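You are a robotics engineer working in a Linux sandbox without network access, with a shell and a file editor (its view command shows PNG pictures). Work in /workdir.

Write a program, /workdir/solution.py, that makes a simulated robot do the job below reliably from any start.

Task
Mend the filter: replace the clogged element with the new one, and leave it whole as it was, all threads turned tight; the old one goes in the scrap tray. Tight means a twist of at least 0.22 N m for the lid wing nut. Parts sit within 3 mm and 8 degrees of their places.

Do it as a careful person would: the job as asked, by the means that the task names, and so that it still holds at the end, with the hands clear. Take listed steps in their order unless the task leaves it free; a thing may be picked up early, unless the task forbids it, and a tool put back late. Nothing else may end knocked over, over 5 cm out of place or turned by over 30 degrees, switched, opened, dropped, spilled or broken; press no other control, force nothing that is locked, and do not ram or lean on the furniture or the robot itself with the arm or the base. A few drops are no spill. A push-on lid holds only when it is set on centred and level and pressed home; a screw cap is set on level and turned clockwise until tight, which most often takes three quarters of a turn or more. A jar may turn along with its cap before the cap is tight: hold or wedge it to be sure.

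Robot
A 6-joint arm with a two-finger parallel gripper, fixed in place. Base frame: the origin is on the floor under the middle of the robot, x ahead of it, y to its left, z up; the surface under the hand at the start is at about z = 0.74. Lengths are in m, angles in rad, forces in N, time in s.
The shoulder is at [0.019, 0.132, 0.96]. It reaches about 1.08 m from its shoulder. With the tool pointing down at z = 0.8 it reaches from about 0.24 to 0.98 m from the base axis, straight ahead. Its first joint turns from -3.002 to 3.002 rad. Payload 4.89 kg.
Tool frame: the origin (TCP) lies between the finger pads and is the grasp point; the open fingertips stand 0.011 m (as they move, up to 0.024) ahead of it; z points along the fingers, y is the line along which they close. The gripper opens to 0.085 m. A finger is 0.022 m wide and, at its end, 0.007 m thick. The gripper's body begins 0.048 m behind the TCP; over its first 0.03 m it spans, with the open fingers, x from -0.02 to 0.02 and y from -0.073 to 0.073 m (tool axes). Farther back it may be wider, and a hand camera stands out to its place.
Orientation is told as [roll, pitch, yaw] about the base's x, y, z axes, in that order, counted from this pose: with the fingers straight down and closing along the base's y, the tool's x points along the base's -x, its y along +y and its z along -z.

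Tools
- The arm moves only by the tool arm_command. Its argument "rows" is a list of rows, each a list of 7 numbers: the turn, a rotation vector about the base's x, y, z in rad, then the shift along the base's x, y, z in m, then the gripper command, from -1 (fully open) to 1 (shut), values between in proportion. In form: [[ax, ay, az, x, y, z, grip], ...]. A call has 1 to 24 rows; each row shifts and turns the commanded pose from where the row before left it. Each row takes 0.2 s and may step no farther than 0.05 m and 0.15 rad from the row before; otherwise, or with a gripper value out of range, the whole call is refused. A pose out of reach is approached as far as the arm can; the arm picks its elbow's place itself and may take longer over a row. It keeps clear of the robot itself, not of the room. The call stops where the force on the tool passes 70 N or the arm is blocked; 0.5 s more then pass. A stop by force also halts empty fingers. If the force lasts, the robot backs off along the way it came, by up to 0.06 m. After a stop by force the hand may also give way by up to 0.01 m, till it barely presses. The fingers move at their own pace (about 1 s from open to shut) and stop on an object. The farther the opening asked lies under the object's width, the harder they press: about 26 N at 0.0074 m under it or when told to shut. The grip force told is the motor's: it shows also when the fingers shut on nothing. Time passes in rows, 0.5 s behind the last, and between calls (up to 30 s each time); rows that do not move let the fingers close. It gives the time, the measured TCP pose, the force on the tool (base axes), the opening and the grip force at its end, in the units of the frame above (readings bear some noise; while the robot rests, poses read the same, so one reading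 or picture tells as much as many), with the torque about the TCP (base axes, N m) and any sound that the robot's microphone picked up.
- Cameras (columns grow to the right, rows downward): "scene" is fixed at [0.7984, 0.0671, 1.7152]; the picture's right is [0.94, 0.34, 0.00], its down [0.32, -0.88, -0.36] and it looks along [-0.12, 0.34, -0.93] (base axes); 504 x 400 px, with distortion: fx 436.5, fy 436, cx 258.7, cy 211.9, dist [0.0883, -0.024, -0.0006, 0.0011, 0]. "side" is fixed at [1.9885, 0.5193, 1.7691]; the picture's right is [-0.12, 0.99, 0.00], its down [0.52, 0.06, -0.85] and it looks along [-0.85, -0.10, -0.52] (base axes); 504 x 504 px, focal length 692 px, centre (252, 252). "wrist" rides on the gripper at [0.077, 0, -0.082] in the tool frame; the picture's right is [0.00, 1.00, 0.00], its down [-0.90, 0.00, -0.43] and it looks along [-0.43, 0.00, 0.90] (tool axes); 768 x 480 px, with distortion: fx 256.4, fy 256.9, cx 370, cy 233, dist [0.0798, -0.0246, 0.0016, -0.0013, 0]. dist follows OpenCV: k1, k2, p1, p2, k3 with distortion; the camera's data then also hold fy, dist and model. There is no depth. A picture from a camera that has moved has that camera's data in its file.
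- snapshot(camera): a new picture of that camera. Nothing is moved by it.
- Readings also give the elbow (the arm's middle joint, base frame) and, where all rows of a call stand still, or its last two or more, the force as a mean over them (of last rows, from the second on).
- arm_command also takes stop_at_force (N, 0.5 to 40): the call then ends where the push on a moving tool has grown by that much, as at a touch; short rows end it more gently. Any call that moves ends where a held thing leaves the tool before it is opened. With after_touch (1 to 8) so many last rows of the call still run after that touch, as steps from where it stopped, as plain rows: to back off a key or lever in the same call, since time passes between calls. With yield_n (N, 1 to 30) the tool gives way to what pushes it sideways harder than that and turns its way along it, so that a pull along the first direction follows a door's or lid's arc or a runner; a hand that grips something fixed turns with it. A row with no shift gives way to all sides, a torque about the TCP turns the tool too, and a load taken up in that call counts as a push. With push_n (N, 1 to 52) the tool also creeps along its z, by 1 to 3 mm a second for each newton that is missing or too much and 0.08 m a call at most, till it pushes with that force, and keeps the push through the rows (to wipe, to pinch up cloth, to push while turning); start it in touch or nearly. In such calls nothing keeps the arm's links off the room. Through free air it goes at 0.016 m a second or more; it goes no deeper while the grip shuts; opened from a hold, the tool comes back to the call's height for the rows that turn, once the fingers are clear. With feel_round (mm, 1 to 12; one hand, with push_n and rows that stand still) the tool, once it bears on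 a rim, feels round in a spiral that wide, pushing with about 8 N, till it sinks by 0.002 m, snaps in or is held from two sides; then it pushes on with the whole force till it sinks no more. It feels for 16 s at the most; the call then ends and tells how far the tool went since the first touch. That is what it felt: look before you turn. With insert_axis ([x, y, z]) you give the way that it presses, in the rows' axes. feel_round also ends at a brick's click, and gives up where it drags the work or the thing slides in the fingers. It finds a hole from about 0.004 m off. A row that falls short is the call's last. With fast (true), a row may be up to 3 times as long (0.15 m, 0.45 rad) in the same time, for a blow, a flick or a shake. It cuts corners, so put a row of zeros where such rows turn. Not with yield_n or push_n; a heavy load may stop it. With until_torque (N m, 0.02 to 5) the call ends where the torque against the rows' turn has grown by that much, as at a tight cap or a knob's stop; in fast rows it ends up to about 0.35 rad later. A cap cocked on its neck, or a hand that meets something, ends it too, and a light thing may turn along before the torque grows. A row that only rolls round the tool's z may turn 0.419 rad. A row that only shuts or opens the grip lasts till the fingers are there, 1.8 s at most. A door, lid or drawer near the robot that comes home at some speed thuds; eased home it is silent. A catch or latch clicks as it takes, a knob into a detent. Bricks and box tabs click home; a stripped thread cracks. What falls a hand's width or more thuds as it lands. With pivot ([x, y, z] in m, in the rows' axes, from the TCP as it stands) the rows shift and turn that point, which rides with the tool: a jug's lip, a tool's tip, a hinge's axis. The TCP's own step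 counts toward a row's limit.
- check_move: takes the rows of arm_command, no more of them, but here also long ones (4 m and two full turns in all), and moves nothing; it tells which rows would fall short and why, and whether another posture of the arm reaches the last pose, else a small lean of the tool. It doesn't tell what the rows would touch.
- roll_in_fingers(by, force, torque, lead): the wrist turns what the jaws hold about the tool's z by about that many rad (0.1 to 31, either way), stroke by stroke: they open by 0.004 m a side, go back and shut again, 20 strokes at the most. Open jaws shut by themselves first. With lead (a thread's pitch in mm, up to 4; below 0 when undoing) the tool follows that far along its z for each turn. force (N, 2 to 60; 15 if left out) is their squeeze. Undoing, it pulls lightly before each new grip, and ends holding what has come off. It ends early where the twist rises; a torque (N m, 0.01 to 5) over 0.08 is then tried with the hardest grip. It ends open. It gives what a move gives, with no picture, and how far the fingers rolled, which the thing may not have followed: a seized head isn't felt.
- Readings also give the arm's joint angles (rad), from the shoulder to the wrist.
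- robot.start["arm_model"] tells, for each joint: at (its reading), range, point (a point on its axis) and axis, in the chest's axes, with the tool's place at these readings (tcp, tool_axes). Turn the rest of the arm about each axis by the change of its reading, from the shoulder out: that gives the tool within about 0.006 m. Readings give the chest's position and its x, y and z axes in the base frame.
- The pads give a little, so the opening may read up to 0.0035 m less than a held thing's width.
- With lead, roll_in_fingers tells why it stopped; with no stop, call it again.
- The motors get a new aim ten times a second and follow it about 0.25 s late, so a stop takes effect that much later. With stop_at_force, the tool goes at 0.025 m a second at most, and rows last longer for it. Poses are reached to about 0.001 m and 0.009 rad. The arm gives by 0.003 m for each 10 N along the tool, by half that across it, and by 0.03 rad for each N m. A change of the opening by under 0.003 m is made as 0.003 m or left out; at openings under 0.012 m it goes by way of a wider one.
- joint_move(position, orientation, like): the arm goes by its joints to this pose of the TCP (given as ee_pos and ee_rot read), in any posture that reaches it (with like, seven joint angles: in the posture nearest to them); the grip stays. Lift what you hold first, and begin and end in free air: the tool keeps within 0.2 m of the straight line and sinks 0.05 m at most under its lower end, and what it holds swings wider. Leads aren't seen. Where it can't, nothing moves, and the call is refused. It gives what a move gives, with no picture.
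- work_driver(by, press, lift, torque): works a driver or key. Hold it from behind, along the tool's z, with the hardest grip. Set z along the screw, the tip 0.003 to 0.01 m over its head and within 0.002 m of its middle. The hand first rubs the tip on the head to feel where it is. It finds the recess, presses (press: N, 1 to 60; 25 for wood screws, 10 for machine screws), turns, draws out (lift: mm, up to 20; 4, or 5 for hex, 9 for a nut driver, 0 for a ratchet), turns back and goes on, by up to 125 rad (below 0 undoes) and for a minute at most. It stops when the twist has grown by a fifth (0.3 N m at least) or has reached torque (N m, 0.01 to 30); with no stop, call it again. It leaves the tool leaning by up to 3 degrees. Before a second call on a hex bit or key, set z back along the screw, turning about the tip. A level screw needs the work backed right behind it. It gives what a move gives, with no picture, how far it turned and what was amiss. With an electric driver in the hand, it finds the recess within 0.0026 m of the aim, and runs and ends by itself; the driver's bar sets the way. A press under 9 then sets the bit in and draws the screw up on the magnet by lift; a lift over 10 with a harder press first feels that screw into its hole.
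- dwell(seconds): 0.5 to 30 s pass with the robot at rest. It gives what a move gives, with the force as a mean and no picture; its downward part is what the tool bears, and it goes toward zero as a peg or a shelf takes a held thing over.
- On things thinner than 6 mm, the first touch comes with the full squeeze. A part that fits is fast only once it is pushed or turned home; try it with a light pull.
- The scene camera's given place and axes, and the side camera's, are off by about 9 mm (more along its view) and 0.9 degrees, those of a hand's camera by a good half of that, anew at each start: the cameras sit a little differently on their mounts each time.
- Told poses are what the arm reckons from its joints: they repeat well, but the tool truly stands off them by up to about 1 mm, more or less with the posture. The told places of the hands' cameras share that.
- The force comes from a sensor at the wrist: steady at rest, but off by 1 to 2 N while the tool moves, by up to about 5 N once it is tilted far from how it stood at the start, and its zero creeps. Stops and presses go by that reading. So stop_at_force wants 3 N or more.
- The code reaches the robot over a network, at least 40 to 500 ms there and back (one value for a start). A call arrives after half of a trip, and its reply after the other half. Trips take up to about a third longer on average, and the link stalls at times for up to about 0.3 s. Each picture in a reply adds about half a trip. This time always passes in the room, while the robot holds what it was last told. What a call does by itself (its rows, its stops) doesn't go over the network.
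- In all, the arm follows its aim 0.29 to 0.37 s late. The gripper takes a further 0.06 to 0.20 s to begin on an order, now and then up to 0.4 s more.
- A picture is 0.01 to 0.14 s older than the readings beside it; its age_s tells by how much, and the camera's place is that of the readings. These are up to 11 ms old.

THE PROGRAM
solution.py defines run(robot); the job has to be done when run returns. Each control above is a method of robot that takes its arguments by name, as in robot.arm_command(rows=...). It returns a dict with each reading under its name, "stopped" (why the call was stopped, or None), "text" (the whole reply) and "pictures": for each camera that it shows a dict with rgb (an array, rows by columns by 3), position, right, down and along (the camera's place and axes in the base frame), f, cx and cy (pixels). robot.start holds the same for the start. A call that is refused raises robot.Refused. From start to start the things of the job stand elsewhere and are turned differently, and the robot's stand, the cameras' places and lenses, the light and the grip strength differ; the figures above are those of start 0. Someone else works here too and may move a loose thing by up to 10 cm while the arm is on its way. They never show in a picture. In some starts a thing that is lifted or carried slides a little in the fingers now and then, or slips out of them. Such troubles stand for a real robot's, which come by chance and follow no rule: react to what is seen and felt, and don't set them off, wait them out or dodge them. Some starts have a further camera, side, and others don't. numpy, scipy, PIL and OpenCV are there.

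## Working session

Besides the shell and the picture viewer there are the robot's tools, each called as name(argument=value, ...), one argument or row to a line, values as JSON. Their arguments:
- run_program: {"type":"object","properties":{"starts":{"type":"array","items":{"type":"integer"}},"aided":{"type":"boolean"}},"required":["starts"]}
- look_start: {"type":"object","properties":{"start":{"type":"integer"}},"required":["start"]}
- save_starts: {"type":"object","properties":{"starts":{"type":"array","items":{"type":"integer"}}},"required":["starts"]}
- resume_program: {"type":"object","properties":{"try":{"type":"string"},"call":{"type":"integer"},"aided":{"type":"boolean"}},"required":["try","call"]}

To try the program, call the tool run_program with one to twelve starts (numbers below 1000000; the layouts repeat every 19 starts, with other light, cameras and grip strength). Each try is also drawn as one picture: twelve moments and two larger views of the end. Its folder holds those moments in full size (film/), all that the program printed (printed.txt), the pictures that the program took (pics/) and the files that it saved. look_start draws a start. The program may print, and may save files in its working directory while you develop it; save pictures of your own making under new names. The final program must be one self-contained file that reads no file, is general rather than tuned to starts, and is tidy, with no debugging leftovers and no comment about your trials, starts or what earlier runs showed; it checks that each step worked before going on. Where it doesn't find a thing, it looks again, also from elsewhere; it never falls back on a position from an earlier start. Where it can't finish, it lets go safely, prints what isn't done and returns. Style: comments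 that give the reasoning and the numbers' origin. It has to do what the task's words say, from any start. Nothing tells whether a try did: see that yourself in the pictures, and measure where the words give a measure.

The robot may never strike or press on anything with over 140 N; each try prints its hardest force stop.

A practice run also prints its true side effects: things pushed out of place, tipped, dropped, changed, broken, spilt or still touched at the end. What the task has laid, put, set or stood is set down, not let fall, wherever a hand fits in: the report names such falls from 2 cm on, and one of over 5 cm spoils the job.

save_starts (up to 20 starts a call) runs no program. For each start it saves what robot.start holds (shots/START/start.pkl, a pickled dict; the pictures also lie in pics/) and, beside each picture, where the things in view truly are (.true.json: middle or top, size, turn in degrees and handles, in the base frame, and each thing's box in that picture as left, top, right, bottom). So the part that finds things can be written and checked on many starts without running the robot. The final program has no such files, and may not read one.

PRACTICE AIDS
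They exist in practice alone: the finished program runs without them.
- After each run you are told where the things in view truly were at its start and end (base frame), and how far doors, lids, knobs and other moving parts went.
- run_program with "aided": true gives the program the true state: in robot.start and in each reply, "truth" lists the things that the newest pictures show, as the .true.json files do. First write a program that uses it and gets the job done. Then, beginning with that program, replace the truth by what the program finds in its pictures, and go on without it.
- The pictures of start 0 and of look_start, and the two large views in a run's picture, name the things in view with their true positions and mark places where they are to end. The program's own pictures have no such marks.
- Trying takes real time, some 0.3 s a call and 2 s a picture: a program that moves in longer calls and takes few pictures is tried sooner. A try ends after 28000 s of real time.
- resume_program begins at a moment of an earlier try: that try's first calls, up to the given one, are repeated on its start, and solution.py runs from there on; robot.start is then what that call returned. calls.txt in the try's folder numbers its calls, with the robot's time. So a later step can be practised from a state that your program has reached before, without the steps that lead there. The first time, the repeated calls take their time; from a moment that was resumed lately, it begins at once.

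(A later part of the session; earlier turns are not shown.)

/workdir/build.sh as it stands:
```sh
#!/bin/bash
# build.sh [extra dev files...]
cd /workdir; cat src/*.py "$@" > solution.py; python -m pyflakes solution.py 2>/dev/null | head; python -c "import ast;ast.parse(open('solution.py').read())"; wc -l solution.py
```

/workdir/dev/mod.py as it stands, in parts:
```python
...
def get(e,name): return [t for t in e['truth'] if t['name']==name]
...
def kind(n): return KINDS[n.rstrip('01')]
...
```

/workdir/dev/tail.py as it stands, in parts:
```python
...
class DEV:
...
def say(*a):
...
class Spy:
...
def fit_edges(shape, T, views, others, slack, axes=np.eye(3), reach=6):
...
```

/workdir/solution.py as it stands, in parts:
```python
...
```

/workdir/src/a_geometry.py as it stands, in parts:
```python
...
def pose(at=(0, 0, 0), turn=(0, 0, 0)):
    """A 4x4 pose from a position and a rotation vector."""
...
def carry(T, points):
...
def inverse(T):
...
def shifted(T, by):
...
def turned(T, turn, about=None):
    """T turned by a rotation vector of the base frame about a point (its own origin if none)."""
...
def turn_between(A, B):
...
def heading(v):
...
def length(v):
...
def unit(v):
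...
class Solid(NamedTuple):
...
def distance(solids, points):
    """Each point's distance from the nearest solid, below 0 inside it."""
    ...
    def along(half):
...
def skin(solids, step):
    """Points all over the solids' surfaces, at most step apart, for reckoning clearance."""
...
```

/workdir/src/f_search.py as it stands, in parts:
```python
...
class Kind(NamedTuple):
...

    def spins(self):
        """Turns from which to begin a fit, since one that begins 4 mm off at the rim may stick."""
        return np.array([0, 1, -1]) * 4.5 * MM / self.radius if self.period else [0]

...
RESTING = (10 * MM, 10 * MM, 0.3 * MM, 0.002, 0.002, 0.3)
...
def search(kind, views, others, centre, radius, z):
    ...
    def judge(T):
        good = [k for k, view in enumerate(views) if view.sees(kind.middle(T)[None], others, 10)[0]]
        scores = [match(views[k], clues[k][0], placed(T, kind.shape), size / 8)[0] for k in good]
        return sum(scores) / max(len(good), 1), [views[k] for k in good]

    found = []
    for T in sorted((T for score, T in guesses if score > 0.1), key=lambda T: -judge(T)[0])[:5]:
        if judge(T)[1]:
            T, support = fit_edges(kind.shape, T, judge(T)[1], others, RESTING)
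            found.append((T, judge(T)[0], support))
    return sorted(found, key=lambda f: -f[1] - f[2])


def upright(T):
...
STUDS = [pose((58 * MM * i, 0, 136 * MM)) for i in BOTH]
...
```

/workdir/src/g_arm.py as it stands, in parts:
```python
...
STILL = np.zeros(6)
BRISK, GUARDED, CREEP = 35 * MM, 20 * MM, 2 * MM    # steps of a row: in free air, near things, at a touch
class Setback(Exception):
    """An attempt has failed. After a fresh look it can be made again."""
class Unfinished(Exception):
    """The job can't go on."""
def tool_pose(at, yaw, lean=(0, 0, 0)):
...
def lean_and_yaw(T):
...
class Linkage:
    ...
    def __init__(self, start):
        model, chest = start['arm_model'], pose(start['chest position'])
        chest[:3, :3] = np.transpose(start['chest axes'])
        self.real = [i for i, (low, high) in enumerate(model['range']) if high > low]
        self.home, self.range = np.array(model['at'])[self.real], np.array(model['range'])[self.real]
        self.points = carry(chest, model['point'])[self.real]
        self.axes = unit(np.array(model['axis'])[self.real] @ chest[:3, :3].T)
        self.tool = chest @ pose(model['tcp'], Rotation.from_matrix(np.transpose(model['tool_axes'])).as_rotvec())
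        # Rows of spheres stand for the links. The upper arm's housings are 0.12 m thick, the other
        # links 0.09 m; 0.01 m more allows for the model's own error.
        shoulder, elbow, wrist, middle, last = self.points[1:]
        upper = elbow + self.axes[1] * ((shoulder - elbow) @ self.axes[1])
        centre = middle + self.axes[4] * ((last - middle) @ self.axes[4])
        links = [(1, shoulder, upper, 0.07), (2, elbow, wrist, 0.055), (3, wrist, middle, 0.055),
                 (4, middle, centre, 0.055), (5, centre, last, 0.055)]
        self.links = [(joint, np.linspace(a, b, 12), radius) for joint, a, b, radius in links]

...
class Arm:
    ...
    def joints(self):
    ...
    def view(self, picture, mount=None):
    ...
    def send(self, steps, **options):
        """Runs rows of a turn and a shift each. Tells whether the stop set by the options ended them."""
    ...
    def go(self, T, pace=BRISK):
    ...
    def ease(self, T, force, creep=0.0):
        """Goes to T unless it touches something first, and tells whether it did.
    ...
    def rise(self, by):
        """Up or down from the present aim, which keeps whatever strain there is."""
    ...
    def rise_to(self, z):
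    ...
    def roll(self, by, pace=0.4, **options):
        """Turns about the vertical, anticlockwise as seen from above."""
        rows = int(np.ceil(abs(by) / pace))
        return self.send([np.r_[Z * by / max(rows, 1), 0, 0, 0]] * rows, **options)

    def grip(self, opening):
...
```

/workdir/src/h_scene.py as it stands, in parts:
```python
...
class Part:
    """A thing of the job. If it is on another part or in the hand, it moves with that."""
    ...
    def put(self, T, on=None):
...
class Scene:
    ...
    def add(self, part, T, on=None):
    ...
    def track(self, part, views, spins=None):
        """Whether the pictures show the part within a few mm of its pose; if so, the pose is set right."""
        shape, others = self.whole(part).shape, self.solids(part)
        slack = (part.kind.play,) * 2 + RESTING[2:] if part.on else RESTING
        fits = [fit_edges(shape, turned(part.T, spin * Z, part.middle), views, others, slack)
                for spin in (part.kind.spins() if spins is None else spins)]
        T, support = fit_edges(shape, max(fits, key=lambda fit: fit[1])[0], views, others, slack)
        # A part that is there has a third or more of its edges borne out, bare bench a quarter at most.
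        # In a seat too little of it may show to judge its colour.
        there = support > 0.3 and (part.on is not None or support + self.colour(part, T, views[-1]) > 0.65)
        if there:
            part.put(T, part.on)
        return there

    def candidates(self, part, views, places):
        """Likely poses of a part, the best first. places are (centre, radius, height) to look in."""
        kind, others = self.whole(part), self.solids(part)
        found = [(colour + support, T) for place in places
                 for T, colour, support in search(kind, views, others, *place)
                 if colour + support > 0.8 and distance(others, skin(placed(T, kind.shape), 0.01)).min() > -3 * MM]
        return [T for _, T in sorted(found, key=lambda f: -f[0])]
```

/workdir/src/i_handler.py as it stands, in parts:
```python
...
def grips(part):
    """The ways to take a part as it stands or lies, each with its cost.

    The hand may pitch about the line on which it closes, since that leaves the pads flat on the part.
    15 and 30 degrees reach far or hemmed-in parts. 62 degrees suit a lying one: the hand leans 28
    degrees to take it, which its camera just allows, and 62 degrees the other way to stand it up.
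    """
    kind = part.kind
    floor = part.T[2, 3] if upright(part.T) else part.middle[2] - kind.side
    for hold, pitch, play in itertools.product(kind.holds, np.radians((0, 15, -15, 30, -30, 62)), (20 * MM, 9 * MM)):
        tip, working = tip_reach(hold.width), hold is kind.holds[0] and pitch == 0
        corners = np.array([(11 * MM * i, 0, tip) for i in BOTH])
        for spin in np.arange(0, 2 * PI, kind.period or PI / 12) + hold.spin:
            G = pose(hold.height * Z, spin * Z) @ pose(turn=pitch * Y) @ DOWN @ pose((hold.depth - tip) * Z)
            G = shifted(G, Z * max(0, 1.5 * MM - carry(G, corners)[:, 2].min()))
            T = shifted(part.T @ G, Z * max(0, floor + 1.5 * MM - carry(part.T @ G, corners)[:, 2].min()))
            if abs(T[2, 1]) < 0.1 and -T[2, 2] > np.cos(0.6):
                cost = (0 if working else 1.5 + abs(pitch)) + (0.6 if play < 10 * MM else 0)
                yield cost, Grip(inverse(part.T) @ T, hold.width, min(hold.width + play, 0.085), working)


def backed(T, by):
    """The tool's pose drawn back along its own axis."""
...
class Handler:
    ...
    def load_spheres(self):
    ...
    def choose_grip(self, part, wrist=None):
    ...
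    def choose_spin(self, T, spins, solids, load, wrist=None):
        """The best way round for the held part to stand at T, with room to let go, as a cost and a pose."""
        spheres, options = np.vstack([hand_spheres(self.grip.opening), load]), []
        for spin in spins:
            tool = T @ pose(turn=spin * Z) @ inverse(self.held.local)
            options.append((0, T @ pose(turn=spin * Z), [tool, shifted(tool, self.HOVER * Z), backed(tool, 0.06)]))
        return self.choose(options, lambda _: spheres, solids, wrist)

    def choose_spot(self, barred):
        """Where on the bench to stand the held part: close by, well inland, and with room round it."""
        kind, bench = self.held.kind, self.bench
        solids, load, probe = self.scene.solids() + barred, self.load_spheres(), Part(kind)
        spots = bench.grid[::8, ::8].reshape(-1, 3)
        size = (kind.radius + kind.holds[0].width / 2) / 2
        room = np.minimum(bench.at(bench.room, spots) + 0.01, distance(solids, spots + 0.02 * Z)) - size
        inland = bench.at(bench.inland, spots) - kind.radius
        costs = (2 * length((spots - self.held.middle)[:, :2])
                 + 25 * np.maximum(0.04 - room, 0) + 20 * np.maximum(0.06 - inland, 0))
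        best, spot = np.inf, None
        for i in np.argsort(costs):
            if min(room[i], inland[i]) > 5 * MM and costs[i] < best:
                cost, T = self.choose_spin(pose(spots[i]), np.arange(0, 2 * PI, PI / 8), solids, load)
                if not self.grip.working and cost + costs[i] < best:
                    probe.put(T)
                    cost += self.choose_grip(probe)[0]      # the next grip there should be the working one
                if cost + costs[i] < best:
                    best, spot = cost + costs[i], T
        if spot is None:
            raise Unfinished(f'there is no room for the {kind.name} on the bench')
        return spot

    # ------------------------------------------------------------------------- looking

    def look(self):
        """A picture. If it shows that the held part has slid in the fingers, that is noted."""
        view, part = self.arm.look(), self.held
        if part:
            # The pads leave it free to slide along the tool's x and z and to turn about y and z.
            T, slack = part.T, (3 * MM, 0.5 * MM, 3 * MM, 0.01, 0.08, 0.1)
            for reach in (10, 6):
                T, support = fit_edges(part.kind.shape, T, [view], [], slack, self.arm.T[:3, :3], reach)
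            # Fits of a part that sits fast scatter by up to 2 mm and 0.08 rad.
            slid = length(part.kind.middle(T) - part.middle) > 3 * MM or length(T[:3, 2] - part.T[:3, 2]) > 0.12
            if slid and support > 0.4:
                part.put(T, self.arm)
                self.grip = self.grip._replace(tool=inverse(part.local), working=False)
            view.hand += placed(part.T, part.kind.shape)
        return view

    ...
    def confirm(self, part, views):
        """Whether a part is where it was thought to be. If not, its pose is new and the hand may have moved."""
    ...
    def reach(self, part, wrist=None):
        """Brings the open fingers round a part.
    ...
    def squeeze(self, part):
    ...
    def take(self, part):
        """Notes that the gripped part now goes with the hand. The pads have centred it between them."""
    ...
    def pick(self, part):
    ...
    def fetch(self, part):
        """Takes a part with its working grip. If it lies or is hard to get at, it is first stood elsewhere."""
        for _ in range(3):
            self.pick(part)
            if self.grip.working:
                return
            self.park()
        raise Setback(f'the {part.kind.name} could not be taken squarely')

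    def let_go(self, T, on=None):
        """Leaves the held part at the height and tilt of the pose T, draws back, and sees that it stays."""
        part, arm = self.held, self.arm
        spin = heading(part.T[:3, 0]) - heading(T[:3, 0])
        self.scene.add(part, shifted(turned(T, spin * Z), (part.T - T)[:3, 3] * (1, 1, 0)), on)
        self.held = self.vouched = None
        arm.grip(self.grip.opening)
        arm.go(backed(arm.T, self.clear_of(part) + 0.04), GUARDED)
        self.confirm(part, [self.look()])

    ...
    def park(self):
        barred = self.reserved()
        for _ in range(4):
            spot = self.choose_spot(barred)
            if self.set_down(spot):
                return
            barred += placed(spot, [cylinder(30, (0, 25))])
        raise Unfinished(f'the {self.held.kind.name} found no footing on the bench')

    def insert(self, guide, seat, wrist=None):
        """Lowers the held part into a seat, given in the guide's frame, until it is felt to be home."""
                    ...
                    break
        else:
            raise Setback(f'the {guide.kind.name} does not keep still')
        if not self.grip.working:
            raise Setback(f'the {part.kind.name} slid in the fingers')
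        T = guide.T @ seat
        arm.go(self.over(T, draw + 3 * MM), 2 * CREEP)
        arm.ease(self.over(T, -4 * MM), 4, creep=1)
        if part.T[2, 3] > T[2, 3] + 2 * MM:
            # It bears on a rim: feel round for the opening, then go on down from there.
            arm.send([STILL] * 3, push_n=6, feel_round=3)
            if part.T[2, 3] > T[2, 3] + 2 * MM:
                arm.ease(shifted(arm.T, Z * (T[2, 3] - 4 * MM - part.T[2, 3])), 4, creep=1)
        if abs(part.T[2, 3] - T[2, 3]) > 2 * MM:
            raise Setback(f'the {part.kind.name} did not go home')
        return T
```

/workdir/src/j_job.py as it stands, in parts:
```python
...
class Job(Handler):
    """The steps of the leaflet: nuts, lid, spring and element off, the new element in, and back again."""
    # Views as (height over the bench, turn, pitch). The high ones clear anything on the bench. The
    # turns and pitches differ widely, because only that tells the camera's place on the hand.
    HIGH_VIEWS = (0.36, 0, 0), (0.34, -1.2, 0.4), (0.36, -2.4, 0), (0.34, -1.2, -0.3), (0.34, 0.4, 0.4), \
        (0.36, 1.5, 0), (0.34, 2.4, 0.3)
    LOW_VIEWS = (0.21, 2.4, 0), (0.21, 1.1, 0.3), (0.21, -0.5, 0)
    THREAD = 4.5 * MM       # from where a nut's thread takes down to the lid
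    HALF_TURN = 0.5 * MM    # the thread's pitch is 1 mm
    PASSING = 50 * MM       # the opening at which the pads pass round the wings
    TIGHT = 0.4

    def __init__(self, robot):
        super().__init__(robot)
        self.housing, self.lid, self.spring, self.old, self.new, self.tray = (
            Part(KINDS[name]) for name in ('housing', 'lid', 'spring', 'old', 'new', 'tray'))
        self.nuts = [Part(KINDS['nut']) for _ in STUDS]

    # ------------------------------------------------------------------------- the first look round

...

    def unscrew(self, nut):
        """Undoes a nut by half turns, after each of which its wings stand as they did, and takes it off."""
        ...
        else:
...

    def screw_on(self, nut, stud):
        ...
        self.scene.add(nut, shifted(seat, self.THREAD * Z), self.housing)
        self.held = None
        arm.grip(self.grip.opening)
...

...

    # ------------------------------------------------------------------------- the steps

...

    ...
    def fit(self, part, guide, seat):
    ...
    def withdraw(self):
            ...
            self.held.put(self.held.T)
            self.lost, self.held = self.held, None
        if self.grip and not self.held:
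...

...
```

```bash
cd /workdir && python - <<'EOF'
import re,pickle
print(pickle.load(open('shots/1/start.pkl','rb'))['arm_model']['range'])
def sub(f,a,b):
    s=open(f).read(); assert s.count(a)==1,(f,a,s.count(a)); open(f,'w').write(s.replace(a,b))
# levelled
sub('src/f_search.py','''    def spins(self):''','''    def levelled(self, T, like):
        """The pose T, but with the height and tilt of the pose like."""
        middle = self.middle(like)
        return shifted(turned(like, Z * turn_between(like, T)[2], middle), (self.middle(T) - middle) * (1, 1, 0))

    def spins(self):''')
sub('src/f_search.py','''            T, support = fit_edges(kind.shape, T, judge(T)[1], others, RESTING)
            found.append((T, judge(T)[0], support))''','''            fitted, support = fit_edges(kind.shape, T, judge(T)[1], others, RESTING)
            found.append((kind.levelled(fitted, T), judge(fitted)[0], support))''')
sub('src/h_scene.py','''        fits = [fit_edges(shape, turned(part.T, spin * Z, part.middle), views, others, slack)
                for spin in (part.kind.spins() if spins is None else spins)]
        T, support = fit_edges(shape, max(fits, key=lambda fit: fit[1])[0], views, others, slack)
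''','''        fits = [fit_edges(shape, turned(part.T, spin * Z, part.middle), views, others, slack)
                for spin in (part.kind.spins() if spins is None else spins)]
        T, support = fit_edges(shape, max(fits, key=lambda fit: fit[1])[0], views, others, slack)
''')
sub('src/h_scene.py','''            part.put(T, part.on)
''','''            part.put(part.kind.levelled(T, part.T), part.on)
''')
sub('src/h_scene.py','''        return [T for _, T in sorted(found, key=lambda f: -f[0])]''','''        poses = [T for _, T in sorted(found, key=lambda f: -f[0])]
        # Of the two ways round that look alike, the one it had before keeps its riders where they are.
        return [T @ pose(turn=kind.period * Z) if upright(T) and T[:3, 0] @ part.T[:3, 0] < 0 else T for T in poses]''')
sub('src/i_handler.py','''        spin = heading(part.T[:3, 0]) - heading(T[:3, 0])
        self.scene.add(part, shifted(turned(T, spin * Z), (part.T - T)[:3, 3] * (1, 1, 0)), on)
''','''        self.scene.add(part, part.kind.levelled(part.T, T), on)
''')
# in-hand
sub('src/i_handler.py','''            # Fits of a part that sits fast scatter by up to 2 mm and 0.08 rad.
            slid = length(part.kind.middle(T) - part.middle) > 3 * MM or length(T[:3, 2] - part.T[:3, 2]) > 0.12
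            if slid and support > 0.4:
''','''            # One picture only tells motion across the line of sight; there, fits scatter by up to 2 mm.
            before, after = (carry(U, skin(part.kind.shape, 0.02)) for U in (part.T, T))
            if length(np.cross(after - before, unit(before - view.eye))).mean() > 2.5 * MM and support > 0.4:
''')
# lying grips
sub('src/i_handler.py','''    15 and 30 degrees reach far or hemmed-in parts. 62 degrees suit a lying one: the hand leans 28
    degrees to take it, which its camera just allows, and 62 degrees the other way to stand it up.
    """''','''    15 and 30 degrees reach far or hemmed-in parts. 62 degrees suit a lying one: the hand leans 28
    degrees to take it, which its camera just allows, and 62 degrees the other way to stand it up.
    Where there is no room for that lean, 90 degrees take a lying part from straight above.
    """''')
sub('src/i_handler.py','''    for hold, pitch, play in itertools.product(kind.holds, np.radians((0, 15, -15, 30, -30, 62)), (20 * MM, 9 * MM)):
''','''    pitches = np.radians((0, 15, -15, 30, -30, 62, 90))
    for hold, pitch, play in itertools.product(kind.holds, pitches, (20 * MM, 9 * MM)):
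''')
sub('src/i_handler.py','''                cost = (0 if working else 1.5 + abs(pitch)) + (0.6 if play < 10 * MM else 0)''','''                cost = (0 if working else 1.5 + 1.5 * pitch ** 2) + (0.6 if play < 10 * MM else 0)''')
sub('src/i_handler.py','''            tool = T @ pose(turn=spin * Z) @ inverse(self.held.local)
            options.append((0, T @ pose(turn=spin * Z), [tool, shifted(tool, self.HOVER * Z), backed(tool, 0.06)]))
''','''            spun = turned(T, spin * Z, self.held.kind.middle(T))
            tool = spun @ inverse(self.held.local)
            options.append((0, spun, [tool, shifted(tool, self.HOVER * Z), backed(tool, 0.06)]))
''')
s=open('src/i_handler.py').read()
a=s.index('    def choose_spot(self'); b=s.index('    # ------------------------------------------------------------------------- looking')
s=s[:a]+'''    def choose_spot(self, barred):
        """Where on the bench to put the held part: close by, well inland, and with room round it.

        It is stood up if the grip allows that, or else laid where the next grip will allow it.
        """
        part, bench = self.held, self.bench
        solids, load, probe = self.scene.solids() + barred, self.load_spheres(), Part(part.kind)
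        rests = [np.eye(4)]
        if abs(part.T[2, 2]) < 0.3:
            rests.append(shifted(part.T, part.kind.side * Z - part.middle))
        spots = bench.grid[::8, ::8].reshape(-1, 3)
        size = (part.kind.radius + part.kind.holds[0].width / 2) / 2
        room = np.minimum(bench.at(bench.room, spots) + 0.01, distance(solids, spots + 0.02 * Z)) - size
        inland = bench.at(bench.inland, spots) - part.kind.radius
        costs = (2 * length((spots - part.middle)[:, :2])
                 + 25 * np.maximum(0.04 - room, 0) + 20 * np.maximum(0.06 - inland, 0))
        order = [i for i in np.argsort(costs) if min(room[i], inland[i]) > 5 * MM]
        for rest in rests:
            best, spot = np.inf, None
            for tried, i in enumerate(order[:300]):
                if costs[i] > best or (tried > 40 and spot is not None):
                    break
                cost, T = self.choose_spin(shifted(rest, spots[i]), np.arange(0, 2 * PI, PI / 8), solids, load)
                if not self.grip.working and cost + costs[i] < best:
                    probe.put(T)
                    cost += self.choose_grip(probe)[0]      # the next grip there should be a better one
                if cost + costs[i] < best:
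                    best, spot = cost + costs[i], T
            if spot is not None:
                return spot
        raise Unfinished(f'there is no room for the {part.kind.name} on the bench')

'''+s[b:]
open('src/i_handler.py','w').write(s)
sub('src/i_handler.py','''        for _ in range(3):
            self.pick(part)''','''        for _ in range(4):
            self.pick(part)''')
sub('src/i_handler.py','''        if part.T[2, 3] > T[2, 3] + 2 * MM:
            # It bears on a rim: feel round for the opening, then go on down from there.
            arm.send([STILL] * 3, push_n=6, feel_round=3)
            if part.T[2, 3] > T[2, 3] + 2 * MM:
                arm.ease(shifted(arm.T, Z * (T[2, 3] - 4 * MM - part.T[2, 3])), 4, creep=1)
        if abs(part.T[2, 3] - T[2, 3]) > 2 * MM:
''','''        near = min(draw / 2, 3.5 * MM)      # a slide too small to be seen may account for 3.5 mm
        if part.T[2, 3] > T[2, 3] + near:
            # It bears on a rim: feel round for the opening, then go on down from there.
            arm.send([STILL] * 3, push_n=6, feel_round=3)
            if part.T[2, 3] > T[2, 3] + near:
                arm.ease(shifted(arm.T, Z * (T[2, 3] - 4 * MM - part.T[2, 3])), 4, creep=1)
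        if abs(part.T[2, 3] - T[2, 3]) > near:
''')
# wrist travel
sub('src/g_arm.py','''        """Turns about the vertical, anticlockwise as seen from above."""
        rows =''','''        """Turns about the vertical, anticlockwise as seen from above, as far as the last joint can.

        Beyond that the other joints would try to make up the turn, and drag the work along.
        """
        by = np.clip(by, *(self.joints[5] - self.linkage.range[5, ::-1] + (0.1, -0.1)))
        rows =''')
s=open('src/j_job.py').read()
a=s.index('    def unscrew(self'); b=s.index('    # ------------------------------------------------------------------------- the steps')
s=s[:a]+'''    def turn_back(self, by, z):
        """Lets go of a nut and turns the open hand back for the next stroke, which is at the height z."""
        self.arm.grip(self.PASSING)
        self.arm.roll(by)
        if abs(z - self.arm.T[2, 3]) > 0.4 * MM:
            self.arm.rise_to(z)

    def lift_off(self, nut, unloaded):
        """Takes the gripped nut off its stud if the thread has let go of it, and tells whether it has."""
        arm, standing, z = self.arm, nut.T, self.arm.T[2, 3]
        arm.rise(3 * MM)
        # Drawn up by 3 mm, a nut that is still on its thread pulls back with about 5 N.
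        if arm.lift_force < unloaded - 2.5:
            arm.rise(-3 * MM)
            return False
        # Its wings trail the hand by anything up to WING_PLAY.
        nut.put(turned(arm.T @ inverse(self.grip.tool), -self.WING_PLAY / 2 * Z))
        self.take(nut)
        if arm.ease(backed(arm.T, 0.012), 6, creep=1):
            self.scene.add(nut, standing, self.housing)
            self.held = None
            arm.rise_to(z)
            return False
        arm.go(backed(arm.T, 0.02), GUARDED)
        return True

    def unscrew(self, nut):
        """Undoes a nut by half turns, after each of which its wings stand as they did, and takes it off."""
        arm = self.arm
        self.reach(nut, wrist=1.6)      # undoing turns the last joint down, so begin high in its range
        seat = self.housing.T @ min(STUDS, key=lambda stud: length((stud - nut.local)[:3, 3]))
        start, seated = arm.T[2, 3], nut.T[2, 3] < seat[2, 3] + 2 * MM
        for stroke in range(20):
            unloaded = arm.lift_force
            self.squeeze(nut)
            turn = PI + 0.8 * self.WING_PLAY * (stroke == 0)
            arm.roll(turn)
            if (stroke >= 6 or not seated) and self.lift_off(nut, unloaded):
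                return
            self.turn_back(-turn, start + seated * min((stroke + 1) * self.HALF_TURN, self.THREAD))
        raise Unfinished('a wing nut does not come off')

    def screw_on(self, nut, stud):
        """Sets a nut on its stud and runs it down by half turns until it meets the lid."""
        arm = self.arm
        self.fetch(nut)
        self.insert(self.housing, shifted(stud, self.THREAD * Z), wrist=-2.5)
        # From here on the stud holds the nut, and the hand turns about the stud's axis.
        seat, axis = self.housing.T @ stud, nut.T[:2, 3]
        self.scene.add(nut, nut.kind.levelled(nut.T, shifted(seat, self.THREAD * Z)), self.housing)
        self.held = None
        arm.grip(self.grip.opening)
        start = seat[2, 3] + self.THREAD + self.grip.tool[2, 3]
        arm.go(tool_pose((*axis, start), lean_and_yaw(arm.T)[1]))
        for stroke in range(14):
            self.squeeze(nut)
            if stroke < 2:
                arm.rise(-1 * MM)       # some 2 N, so that the thread takes
            if arm.roll(-PI, 0.2, until_torque=0.15) or arm.twist > 0.15:
                break
            self.turn_back(PI, start - min((stroke + 1) * self.HALF_TURN, self.THREAD))
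        else:
            raise Setback('a wing nut did not take its thread')
        if stroke < 4:
            raise Setback('a wing nut stuck on its way down')
        self.tighten(nut, seat)

    def tighten(self, nut, seat):
        """Turns the gripped nut on in small steps until it is tight, and lets go of it."""
        arm = self.arm
        for _ in range(40):
            if arm.joints[5] > arm.linkage.range[5, 1] - 0.2:
                self.turn_back(PI, arm.T[2, 3])
                self.squeeze(nut)
            arm.roll(-0.08)
            if arm.twist > self.TIGHT:
                break
        else:
            raise Setback('a wing nut does not get tight')
        self.scene.add(nut, nut.kind.levelled(turned(arm.T @ inverse(self.grip.tool), self.WING_PLAY * Z), seat),
                       self.housing)
        arm.grip(self.grip.opening)
        arm.go(backed(arm.T, 0.07), GUARDED)
        self.confirm(nut, [self.look()])

'''+s[b:]
s=s.replace('''    TIGHT = 0.4
''','''    WING_PLAY = 0.38        # how far the pads turn on a nut's hub before they bear on its wings
    TIGHT = 0.4             # N m: well over the 0.22 asked, and under the 0.6 that turns the whole filter
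''').replace('''            self.lost, self.held = self.held, None''','''            self.held = None''')
open('src/j_job.py','w').write(s)
EOF
cat > dev/check.py <<'EOF'


# ============================================================================= development: breakaway test, injected drops
INJECT = 0.0
CHECK = True
def breakaway(job):
    for nut in job.nuts:
        job.reach(nut, wrist=1.0); job.squeeze(nut); L = []
        for _ in range(17):
            job.arm.roll(0.04); L.append(job.arm.twist)
        say('BREAKAWAY %.2f' % -min(L), np.round(np.array(L) * 100))
        job.arm.grip(job.grip.opening); job.arm.go(backed(job.arm.T, 0.07), GUARDED)
_steps = Job.steps
Job.steps = lambda self: _steps(self) + [('check', lambda: breakaway(self))] * (CHECK and bool(DEV.start.get('truth')))
_cmd = Spy.arm_command
def arm_command(s, **k):
    job = DEV.job
    if not hasattr(s, 'rng'): s.rng = np.random.default_rng(int(np.asarray(s.start['pictures']['wrist']['rgb']).sum())); s.drops = 0
    rows = np.array(k['rows'])
    if INJECT and job.held and job.arm.held_width and len(k) == 1 and len(rows) > 2 and abs(rows[:, 3:6]).sum() > 0.02 and s.drops < 4 and s.rng.random() < INJECT:
        n = s.rng.integers(1, len(rows)); s.drops += 1
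        rows = np.vstack([rows[:n + 1], np.zeros((5, 7))]); rows[:, 6] = 1
        rows[max(n - 2, 0):n + 1, 6] = max(1 - 2 * (job.arm.width + 0.012) / 0.085, -1)
        say('INJECTED DROP', job.held.kind.name); k = dict(rows=rows[:24].tolist())
        r = _cmd(s, **k); r['stopped'] = 'left the tool'; return r
    return _cmd(s, **k)
Spy.arm_command = arm_command
EOF
./build.sh dev/tail.py dev/check.py; cd dev; python t30.py 013_start6 012_start5
```

```text
[[-2.96706, 2.96706], [-1.65806, 1.95477], [0.0, 0.0], [0.03491, 2.86234], [-1.15192, 4.76475], [-2.96706, 2.96706], [-3.05433, 3.05433]]
1749 solution.py
013_start6 housing r 0.66 new r 0.73
  views 0.6s
  wing nut         cost 0.31 open 37 lean 0 q [ 0.32  0.5   1.58  2.08  1.57 -0.46] 0.0+0.1s spot [ 0.14 -0.03] carry z 0.937 q [0.85 1.36 0.73] 0.5+0.1s
  wing nut         cost 0.32 open 37 lean 0 q [ 0.23  0.26  1.92  2.19  1.57 -0.56] 0.0+0.1s spot [-0.14  0.  ] carry z 0.937 q [0.39 2.25 0.13] 0.2+0.1s
  lid              cost 0.40 open 85 lean 0 q [ 0.28  0.43  1.8   2.23  1.57 -0.51] 0.0+0.1s spot [ 0.17 -0.14] carry z 0.937 q [ 0.99  1.08 -0.95] 0.0+0.1s
  spring           cost 0.68 open 41 lean 0 q [ 0.28  0.4   1.78  2.18  1.57 -0.51] 0.2+0.1s spot [0.13 0.04] carry z 0.929 q [0.8  1.47 1.99] 0.2+0.2s
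  clogged element  cost 0.51 open 69 lean 0 q [0.28 0.43 1.8  2.23 1.57 0.02] 0.2+0.1s spot [-0.16 -0.14] carry z 1.012 q [ 0.28  2.05 -0.07] 0.0+0.2s
  new element      cost 0.20 open 69 lean 0 q [ 0.17  0.6   1.56  2.16  1.57 -0.07] 0.2+0.1s spot [-0.01 -0.16] carry z 0.907 q [ 0.54  1.65 -0.2 ] 0.0+0.1s
  no grip wing nut
  spring           cost 7.71 open 30 lean 0 q [0.42 0.78 1.49 2.27 1.57 0.16] 0.0+0.1s spot [ 0.2  -0.06] carry z 0.881 q [0.97 1.11 0.47] 6.9+0.2s
  new element      cost 8.50 open 58 lean 0 q [ 0.04  0.59  1.85  2.43  1.57 -0.22] 0.0+0.1s spot [-0.01 -0.16] carry z 0.897 q [ 1.11  1.01 -0.  ] 0.1+0.2s
012_start5 housing r 0.75 new r 0.98
  views 0.7s
  wing nut         cost 0.31 open 37 lean 0 q [ 0.38  0.71  1.22  1.93  1.57 -0.4 ] 0.0+0.1s spot [ 0.07 -0.1 ] carry z 0.937 q [ 0.95  1.15 -0.51] 0.9+0.1s
  wing nut         cost 0.30 open 37 lean 0 q [ 0.31  0.46  1.63  2.1   1.57 -0.47] 0.0+0.1s spot [-0.14  0.  ] carry z 0.937 q [ 0.54  1.98 -0.54] 0.2+0.1s
  lid              cost 0.39 open 85 lean 0 q [ 0.35  0.62  1.47  2.1   1.57 -0.43] 0.0+0.1s spot [ 0.14 -0.03] carry z 0.937 q [ 1.07  0.9  -0.79] 0.6+0.1s
  spring           cost 0.68 open 41 lean 0 q [ 0.35  0.6   1.46  2.06  1.57 -0.43] 0.2+0.1s spot [ 0.   -0.11] carry z 0.909 q [ 0.83  1.4  -1.75] 0.2+0.1s
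  clogged element  cost 0.49 open 69 lean 0 q [ 0.35  0.63  1.48  2.1   1.57 -0.96] 0.2+0.1s spot [-0.16 -0.14] carry z 1.012 q [ 0.45  1.8  -0.46] 0.0+0.2s
  new element      cost 2.11 open 69 lean 30 q [ 0.46  1.    1.05  2.57  1.49 -0.13] 0.1+0.1s spot [ 0.16 -0.13] carry z 0.906 q [ 0.9   1.25 -0.23] 4.0+0.1s
  no grip wing nut
  spring           cost 6.12 open 41 lean 0 q [ 0.21  0.82  1.42  2.24  1.57 -0.05] 0.0+0.1s spot [ 0.   -0.11] carry z 0.821 q [ 0.83  1.4  -1.63] 6.0+0.1s
  new element      cost 8.90 open 58 lean 0 q [0.3  1.05 0.92 1.97 1.57 0.03] 0.0+0.1s spot [-0.03 -0.14] carry z 0.897 q [ 1.25  0.72 -0.  ] 2.8+0.2s/workdir/src/g_arm.py:154: UserWarning: Gimbal lock detected. Setting third angle to zero since it is not possible to uniquely determine all angles.
  stopped = self.send(steps + [STILL], **options)
```

```bash
cd /workdir && sed -i 's/(0, 15, -15, 30, -30, 62, 90))/(0, 15, -15, 30, -30, 62, 90, -90))/' src/i_handler.py && cd dev && python t30.py 013_start6 012_start5 2>&1 | grep -A3 'new element.*open 69' ; cd .. && ./build.sh dev/tail.py dev/check.py && cat > dev/sum.sh <<'EOF'
#!/bin/bash
# sum.sh RUNPREFIX : short report of each try
for d in /workdir/runs/$1*; do echo "== $(basename $d) steps $(grep -c 'STEP DONE' $d/log.txt) t $(tail -1 $d/log.txt | awk '{print $2}')"; grep -h '!!\|TRACK FAILED\|NOT WORKING\|BREAKAWAY\|INJECTED\|feel_round\|Traceback\|Error\|> find\|sound\|crack' $d/log.txt | sed 's/  */ /g; s/-> \[.*Mz/Mz/; s/the commanded pose.*//; s/the tool went since the first touch//; s/{.push_n.: 6, //; s/\. 3 d \[0. 0. 0.\] r 0.00//' | cut -c1-${2:-150}; done
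EOF
chmod +x dev/sum.sh
```

```text
  new element      cost 0.20 open 69 lean 0 q [ 0.17  0.6   1.56  2.16  1.57 -0.07] 0.2+0.1s spot [-0.01 -0.16] carry z 0.907 q [ 0.54  1.65 -0.2 ] 0.0+0.1s
  no grip wing nut
  spring           cost 7.71 open 30 lean 0 q [0.42 0.78 1.49 2.27 1.57 0.16] 0.0+0.1s spot [ 0.2  -0.06] carry z 0.881 q [0.97 1.11 0.47] 7.5+0.2s
  new element      cost 7.50 open 58 lean 0 q [0.04 0.59 1.85 2.43 1.57 2.92] 0.1+0.1s spot [-0.01 -0.13] carry z 0.830 q [0.72 1.58 0.89] 9.4+0.2s
--
  new element      cost 2.11 open 69 lean 30 q [ 0.46  1.    1.05  2.57  1.49 -0.13] 0.2+0.1s spot [ 0.16 -0.13] carry z 0.906 q [ 0.9   1.25 -0.23] 4.4+0.1s
  no grip wing nut
  spring           cost 6.12 open 41 lean 0 q [ 0.21  0.82  1.42  2.24  1.57 -0.05] 0.0+0.1s spot [ 0.   -0.11] carry z 0.821 q [ 0.83  1.4  -1.63] 6.6+0.2s
  new element      cost 8.90 open 58 lean 0 q [0.3  1.05 0.92 1.97 1.57 0.03] 0.0+0.1s spot [-0.03 -0.14] carry z 0.897 q [ 1.25  0.72 -0.  ] 3.0+0.2s
1749 solution.py
```

run_program(
  starts=[0,2,3,4,5,7,8,9,10,11,12,13],
  aided=true,
)

```text
start 0: the program ran to its end; ended at 990 s after 469 calls; force stops 0; side effects: none; picture: runs/018_start0/film.png
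truly, at the start (base frame, m): new element middle [0.791, 0.475, 0.796], turned 159.0 degrees; filter lid middle [0.588, 0.433, 0.869], turned 45.0 degrees; lid wing nut middle [0.547, 0.392, 0.886], turned 45.0 degrees; lid wing nut middle [0.629, 0.474, 0.886], turned 45.0 degrees; scrap top [0.574, 0.221, 0.744], turned 45.0 degrees; scrap tray middle [0.574, 0.221, 0.757], turned 45.0 degrees; filter housing middle [0.586, 0.435, 0.815], turned 45.0 degrees
truly, at the end (base frame, m): new element middle [0.588, 0.435, 0.808], turned 158.0 degrees; filter lid middle [0.588, 0.434, 0.869], turned 44.0 degrees; lid wing nut middle [0.547, 0.394, 0.886], turned 11.0 degrees; lid wing nut middle [0.631, 0.474, 0.886], turned -175.0 degrees; clogged element middle [0.574, 0.221, 0.8], turned 30.0 degrees; scrap top [0.574, 0.221, 0.744], turned 45.0 degrees; filter housing middle [0.587, 0.436, 0.815], turned 44.0 degrees; scrap tray middle [0.574, 0.221, 0.757], turned 45.0 degrees; return filter leaflet middle [0.41, 0.643, 0.873], turned 52.0 degrees
The filter is mended.

start 2: the program ran to its end; ended at 835 s after 456 calls; force stops 0; side effects: none; picture: runs/018_start2/film.png
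truly, at the start (base frame, m): new element middle [0.685, 0.487, 0.796], turned 68.0 degrees; filter lid middle [0.553, 0.397, 0.869], turned 45.0 degrees; lid wing nut middle [0.512, 0.356, 0.886], turned 45.0 degrees; lid wing nut middle [0.594, 0.439, 0.886], turned 45.0 degrees; scrap top [0.539, 0.185, 0.744], turned 45.0 degrees; scrap tray middle [0.539, 0.185, 0.757], turned 45.0 degrees
truly, at the end (base frame, m): new element middle [0.553, 0.397, 0.808], turned 57.0 degrees; filter lid middle [0.553, 0.397, 0.869], turned 45.0 degrees; lid wing nut middle [0.512, 0.357, 0.887], turned 24.0 degrees; lid wing nut middle [0.594, 0.438, 0.886], turned 15.0 degrees; clogged element middle [0.54, 0.185, 0.8], turned 15.0 degrees; scrap top [0.539, 0.185, 0.744], turned 45.0 degrees; filter housing middle [0.551, 0.4, 0.815], turned 45.0 degrees; return filter leaflet middle [0.424, 0.604, 0.873], turned 51.0 degrees; scrap tray middle [0.539, 0.185, 0.757], turned 45.0 degrees
The filter is mended.

start 3: the program ran to its end; ended at 775 s after 446 calls; force stops 0; side effects: none; picture: runs/018_start3/film.png
truly, at the start (base frame, m): new element middle [0.678, 0.313, 0.796], turned 15.0 degrees; filter lid middle [0.553, 0.327, 0.869], turned 45.0 degrees; lid wing nut middle [0.512, 0.286, 0.886], turned 45.0 degrees; lid wing nut middle [0.594, 0.368, 0.886], turned 45.0 degrees; scrap top [0.539, 0.115, 0.744], turned 45.0 degrees; scrap tray middle [0.539, 0.115, 0.757], turned 45.0 degrees
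truly, at the end (base frame, m): new element middle [0.552, 0.326, 0.808], turned 21.0 degrees; filter lid middle [0.553, 0.327, 0.869], turned 45.0 degrees; lid wing nut middle [0.512, 0.286, 0.886], turned -120.0 degrees; lid wing nut middle [0.594, 0.368, 0.886], turned -124.0 degrees; clogged element middle [0.539, 0.114, 0.8], turned 30.0 degrees; scrap top [0.539, 0.115, 0.744], turned 45.0 degrees; filter housing middle [0.551, 0.329, 0.815], turned 45.0 degrees; scrap tray middle [0.539, 0.115, 0.757], turned 45.0 degrees; return filter leaflet middle [0.361, 0.513, 0.873], turned 29.0 degrees
The filter is mended.

start 4: the program ran to its end; ended at 960 s after 459 calls; force stops 0; side effects: rf housing was pushed out of place; picture: runs/018_start4/film.png
truly, at the start (base frame, m): new element middle [0.638, 0.489, 0.796], turned -29.0 degrees; filter lid middle [0.694, 0.398, 0.869], turned 45.0 degrees; lid wing nut middle [0.653, 0.356, 0.886], turned 45.0 degrees; lid wing nut middle [0.735, 0.439, 0.886], turned 45.0 degrees; scrap top [0.68, 0.185, 0.744], turned 45.0 degrees
truly, at the end (base frame, m): new element middle [0.638, 0.489, 0.796], turned -29.0 degrees; filter lid middle [0.785, 0.473, 0.869], turned -145.0 degrees; lid wing nut middle [0.832, 0.507, 0.886], turned -144.0 degrees; lid wing nut middle [0.816, 0.377, 0.75], turned 8.0 degrees; scrap top [0.68, 0.185, 0.744], turned 45.0 degrees; scrap tray middle [0.68, 0.185, 0.757], turned 45.0 degrees
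Stopped, because the wing nut is nowhere to be seen. Not done: taking off the second wing nut; taking off the lid; taking off the spring; putting the clogged element in the scrap tray; fitting the new element; fitting the spring; fitting the lid; tightening the first wing nut; tightening the second wing nut; check.

start 5: the program ran to its end; ended at 984 s after 593 calls; force stops 0; side effects: none; picture: runs/018_start5/film.png
truly, at the start (base frame, m): new element middle [0.815, 0.541, 0.796], turned 50.0 degrees; filter lid middle [0.659, 0.362, 0.869], turned 45.0 degrees; lid wing nut middle [0.618, 0.321, 0.886], turned 45.0 degrees; lid wing nut middle [0.7, 0.403, 0.886], turned 45.0 degrees; scrap top [0.645, 0.15, 0.744], turned 45.0 degrees; return filter leaflet middle [0.505, 0.474, 0.873], turned 46.0 degrees; filter housing middle [0.657, 0.364, 0.815], turned 45.0 degrees; scrap tray middle [0.645, 0.15, 0.757], turned 45.0 degrees
truly, at the end (base frame, m): new element middle [0.86, 0.403, 0.796], turned 124.0 degrees; filter spring middle [0.78, 0.422, 0.746], turned -22.0 degrees; filter lid middle [0.8, 0.302, 0.769], turned 23.0 degrees; lid wing nut middle [0.559, 0.262, 0.75], turned 174.0 degrees; lid wing nut middle [0.74, 0.482, 0.75], turned -176.0 degrees; clogged element middle [0.645, 0.149, 0.8], turned 30.0 degrees; scrap top [0.645, 0.15, 0.744], turned 45.0 degrees; filter housing middle [0.657, 0.364, 0.815], turned 45.0 degrees; return filter leaflet middle [0.505, 0.474, 0.873], turned 46.0 degrees; scrap tray middle [0.645, 0.15, 0.757], turned 45.0 degrees
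Stopped, because the new element could not be taken squarely. Not done: fitting the new element; fitting the spring; fitting the lid; tightening the first wing nut; tightening the second wing nut; check.

start 7: the program ran to its end; ended at 773 s after 449 calls; force stops 0; side effects: none; picture: runs/018_start7/film.png
truly, at the start (base frame, m): new element middle [0.621, 0.489, 0.796], turned -14.0 degrees; filter lid middle [0.518, 0.362, 0.869], turned 45.0 degrees; lid wing nut middle [0.477, 0.321, 0.886], turned 45.0 degrees; lid wing nut middle [0.559, 0.403, 0.886], turned 45.0 degrees; scrap top [0.503, 0.15, 0.744], turned 45.0 degrees; return filter leaflet middle [0.298, 0.544, 0.873], turned 29.0 degrees; filter housing middle [0.515, 0.364, 0.815], turned 45.0 degrees
truly, at the end (base frame, m): new element middle [0.517, 0.362, 0.808], turned -11.0 degrees; filter lid middle [0.518, 0.362, 0.869], turned 45.0 degrees; lid wing nut middle [0.476, 0.321, 0.886], turned -119.0 degrees; lid wing nut middle [0.558, 0.403, 0.887], turned 36.0 degrees; clogged element middle [0.504, 0.148, 0.8], turned 29.0 degrees; scrap top [0.503, 0.15, 0.744], turned 45.0 degrees; filter housing middle [0.515, 0.364, 0.815], turned 45.0 degrees; scrap tray middle [0.503, 0.15, 0.757], turned 45.0 degrees; return filter leaflet middle [0.298, 0.544, 0.873], turned 29.0 degrees
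The filter is mended.

start 8: the program ran to its end; ended at 877 s after 457 calls; force stops 0; side effects: none; picture: runs/018_start8/film.png
truly, at the start (base frame, m): new element middle [0.751, 0.396, 0.796], turned 137.0 degrees; filter lid middle [0.518, 0.362, 0.869], turned 45.0 degrees; lid wing nut middle [0.477, 0.321, 0.886], turned 45.0 degrees; lid wing nut middle [0.559, 0.403, 0.886], turned 45.0 degrees; scrap top [0.503, 0.15, 0.744], turned 45.0 degrees; scrap tray middle [0.503, 0.15, 0.757], turned 45.0 degrees; filter housing middle [0.515, 0.364, 0.815], turned 45.0 degrees
truly, at the end (base frame, m): new element middle [0.519, 0.362, 0.808], turned 139.0 degrees; filter lid middle [0.518, 0.362, 0.869], turned 44.0 degrees; lid wing nut middle [0.476, 0.322, 0.887], turned 10.0 degrees; lid wing nut middle [0.56, 0.403, 0.887], turned 33.0 degrees; clogged element middle [0.504, 0.149, 0.8], turned 30.0 degrees; scrap top [0.503, 0.15, 0.744], turned 45.0 degrees; filter housing middle [0.516, 0.364, 0.815], turned 44.0 degrees; return filter leaflet middle [0.343, 0.548, 0.873], turned 42.0 degrees; scrap tray middle [0.503, 0.15, 0.757], turned 45.0 degrees
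The filter is mended.

start 9: the program ran to its end; ended at 882 s after 491 calls; force stops 0; side effects: none; picture: runs/018_start9/film.png
truly, at the start (base frame, m): new element middle [0.606, 0.436, 0.796], turned -157.0 degrees; filter lid middle [0.482, 0.327, 0.869], turned 45.0 degrees; lid wing nut middle [0.441, 0.286, 0.886], turned 45.0 degrees; lid wing nut middle [0.523, 0.368, 0.886], turned 45.0 degrees; scrap top [0.468, 0.115, 0.744], turned 45.0 degrees; return filter leaflet middle [0.296, 0.524, 0.873], turned 28.0 degrees; filter housing middle [0.48, 0.329, 0.815], turned 45.0 degrees
truly, at the end (base frame, m): new element middle [0.482, 0.327, 0.808], turned -156.0 degrees; filter lid middle [0.482, 0.327, 0.869], turned 45.0 degrees; lid wing nut middle [0.441, 0.285, 0.886], turned 60.0 degrees; lid wing nut middle [0.523, 0.367, 0.886], turned -126.0 degrees; clogged element middle [0.468, 0.115, 0.8], turned 30.0 degrees; scrap top [0.468, 0.115, 0.744], turned 45.0 degrees; filter housing middle [0.48, 0.329, 0.815], turned 45.0 degrees; scrap tray middle [0.468, 0.115, 0.757], turned 45.0 degrees; return filter leaflet middle [0.296, 0.524, 0.873], turned 28.0 degrees
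The filter is mended.

start 10: the program ran to its end; ended at 956 s after 466 calls; force stops 0; side effects: none; picture: runs/018_start10/film.png
truly, at the start (base frame, m): new element middle [0.822, 0.444, 0.796], turned -141.0 degrees; filter lid middle [0.659, 0.291, 0.869], turned 45.0 degrees; lid wing nut middle [0.618, 0.25, 0.886], turned 45.0 degrees; lid wing nut middle [0.7, 0.332, 0.886], turned 45.0 degrees; scrap top [0.645, 0.079, 0.744], turned 45.0 degrees; scrap tray middle [0.645, 0.079, 0.757], turned 45.0 degrees; filter housing middle [0.657, 0.294, 0.815], turned 45.0 degrees
truly, at the end (base frame, m): new element middle [0.659, 0.291, 0.808], turned -155.0 degrees; filter lid middle [0.659, 0.291, 0.869], turned 46.0 degrees; lid wing nut middle [0.619, 0.25, 0.886], turned -118.0 degrees; lid wing nut middle [0.7, 0.332, 0.886], turned -123.0 degrees; clogged element middle [0.645, 0.078, 0.8], turned 29.0 degrees; scrap top [0.645, 0.079, 0.744], turned 45.0 degrees; filter housing middle [0.657, 0.293, 0.815], turned 45.0 degrees; scrap tray middle [0.645, 0.079, 0.757], turned 45.0 degrees; return filter leaflet middle [0.427, 0.485, 0.873], turned 48.0 degrees
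The filter is mended.

start 11: the program ran to its end; ended at 827 s after 448 calls; force stops 0; side effects: none; picture: runs/018_start11/film.png
truly, at the start (base frame, m): new element middle [0.852, 0.268, 0.796], turned 72.0 degrees; filter lid middle [0.624, 0.256, 0.869], turned 45.0 degrees; lid wing nut middle [0.583, 0.215, 0.886], turned 45.0 degrees; lid wing nut middle [0.665, 0.297, 0.886], turned 45.0 degrees; scrap top [0.61, 0.044, 0.744], turned 45.0 degrees; return filter leaflet middle [0.446, 0.41, 0.873], turned 56.0 degrees; filter housing middle [0.622, 0.258, 0.815], turned 45.0 degrees; scrap tray middle [0.61, 0.044, 0.757], turned 45.0 degrees
truly, at the end (base frame, m): new element middle [0.625, 0.256, 0.808], turned 88.0 degrees; filter lid middle [0.624, 0.256, 0.869], turned 45.0 degrees; lid wing nut middle [0.583, 0.214, 0.886], turned -112.0 degrees; lid wing nut middle [0.665, 0.297, 0.886], turned -118.0 degrees; clogged element middle [0.608, 0.042, 0.8], turned 15.0 degrees; scrap top [0.61, 0.044, 0.744], turned 45.0 degrees; filter housing middle [0.622, 0.257, 0.815], turned 45.0 degrees; return filter leaflet middle [0.446, 0.41, 0.873], turned 56.0 degrees; scrap tray middle [0.61, 0.044, 0.757], turned 45.0 degrees
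The filter is mended.

start 12: the program ran to its end; ended at 839 s after 446 calls; force stops 0; side effects: none; picture: runs/018_start12/film.png
truly, at the start (base frame, m): new element middle [0.851, 0.266, 0.796], turned 180.0 degrees; filter lid middle [0.694, 0.327, 0.869], turned 45.0 degrees; lid wing nut middle [0.653, 0.286, 0.886], turned 45.0 degrees; lid wing nut middle [0.735, 0.368, 0.886], turned 45.0 degrees; scrap top [0.68, 0.115, 0.744], turned 45.0 degrees; return filter leaflet middle [0.493, 0.514, 0.873], turned 33.0 degrees
truly, at the end (base frame, m): new element middle [0.693, 0.326, 0.808], turned -177.0 degrees; filter lid middle [0.694, 0.326, 0.869], turned 44.0 degrees; lid wing nut middle [0.652, 0.286, 0.886], turned -108.0 degrees; lid wing nut middle [0.735, 0.367, 0.886], turned -127.0 degrees; clogged element middle [0.678, 0.113, 0.8], turned 30.0 degrees; scrap top [0.68, 0.115, 0.744], turned 45.0 degrees; filter housing middle [0.692, 0.328, 0.815], turned 44.0 degrees; scrap tray middle [0.68, 0.115, 0.757], turned 45.0 degrees; return filter leaflet middle [0.493, 0.514, 0.873], turned 33.0 degrees
The filter is mended.

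start 13: the program ran to its end; ended at 826 s after 450 calls; force stops 0; side effects: none; picture: runs/018_start13/film.png
truly, at the start (base frame, m): new element middle [0.548, 0.224, 0.796], turned -72.0 degrees; filter lid middle [0.624, 0.327, 0.869], turned 45.0 degrees; lid wing nut middle [0.583, 0.286, 0.886], turned 45.0 degrees; lid wing nut middle [0.665, 0.368, 0.886], turned 45.0 degrees; scrap top [0.61, 0.115, 0.744], turned 45.0 degrees; scrap tray middle [0.61, 0.115, 0.757], turned 45.0 degrees
truly, at the end (base frame, m): new element middle [0.624, 0.326, 0.808], turned -62.0 degrees; filter lid middle [0.624, 0.327, 0.869], turned 45.0 degrees; lid wing nut middle [0.583, 0.286, 0.886], turned -127.0 degrees; lid wing nut middle [0.665, 0.368, 0.886], turned -123.0 degrees; clogged element middle [0.61, 0.114, 0.8], turned 30.0 degrees; scrap top [0.61, 0.115, 0.744], turned 45.0 degrees; filter housing middle [0.622, 0.329, 0.815], turned 45.0 degrees; scrap tray middle [0.61, 0.115, 0.757], turned 45.0 degrees; return filter leaflet middle [0.422, 0.513, 0.873], turned 25.0 degrees
The filter is mended.
```

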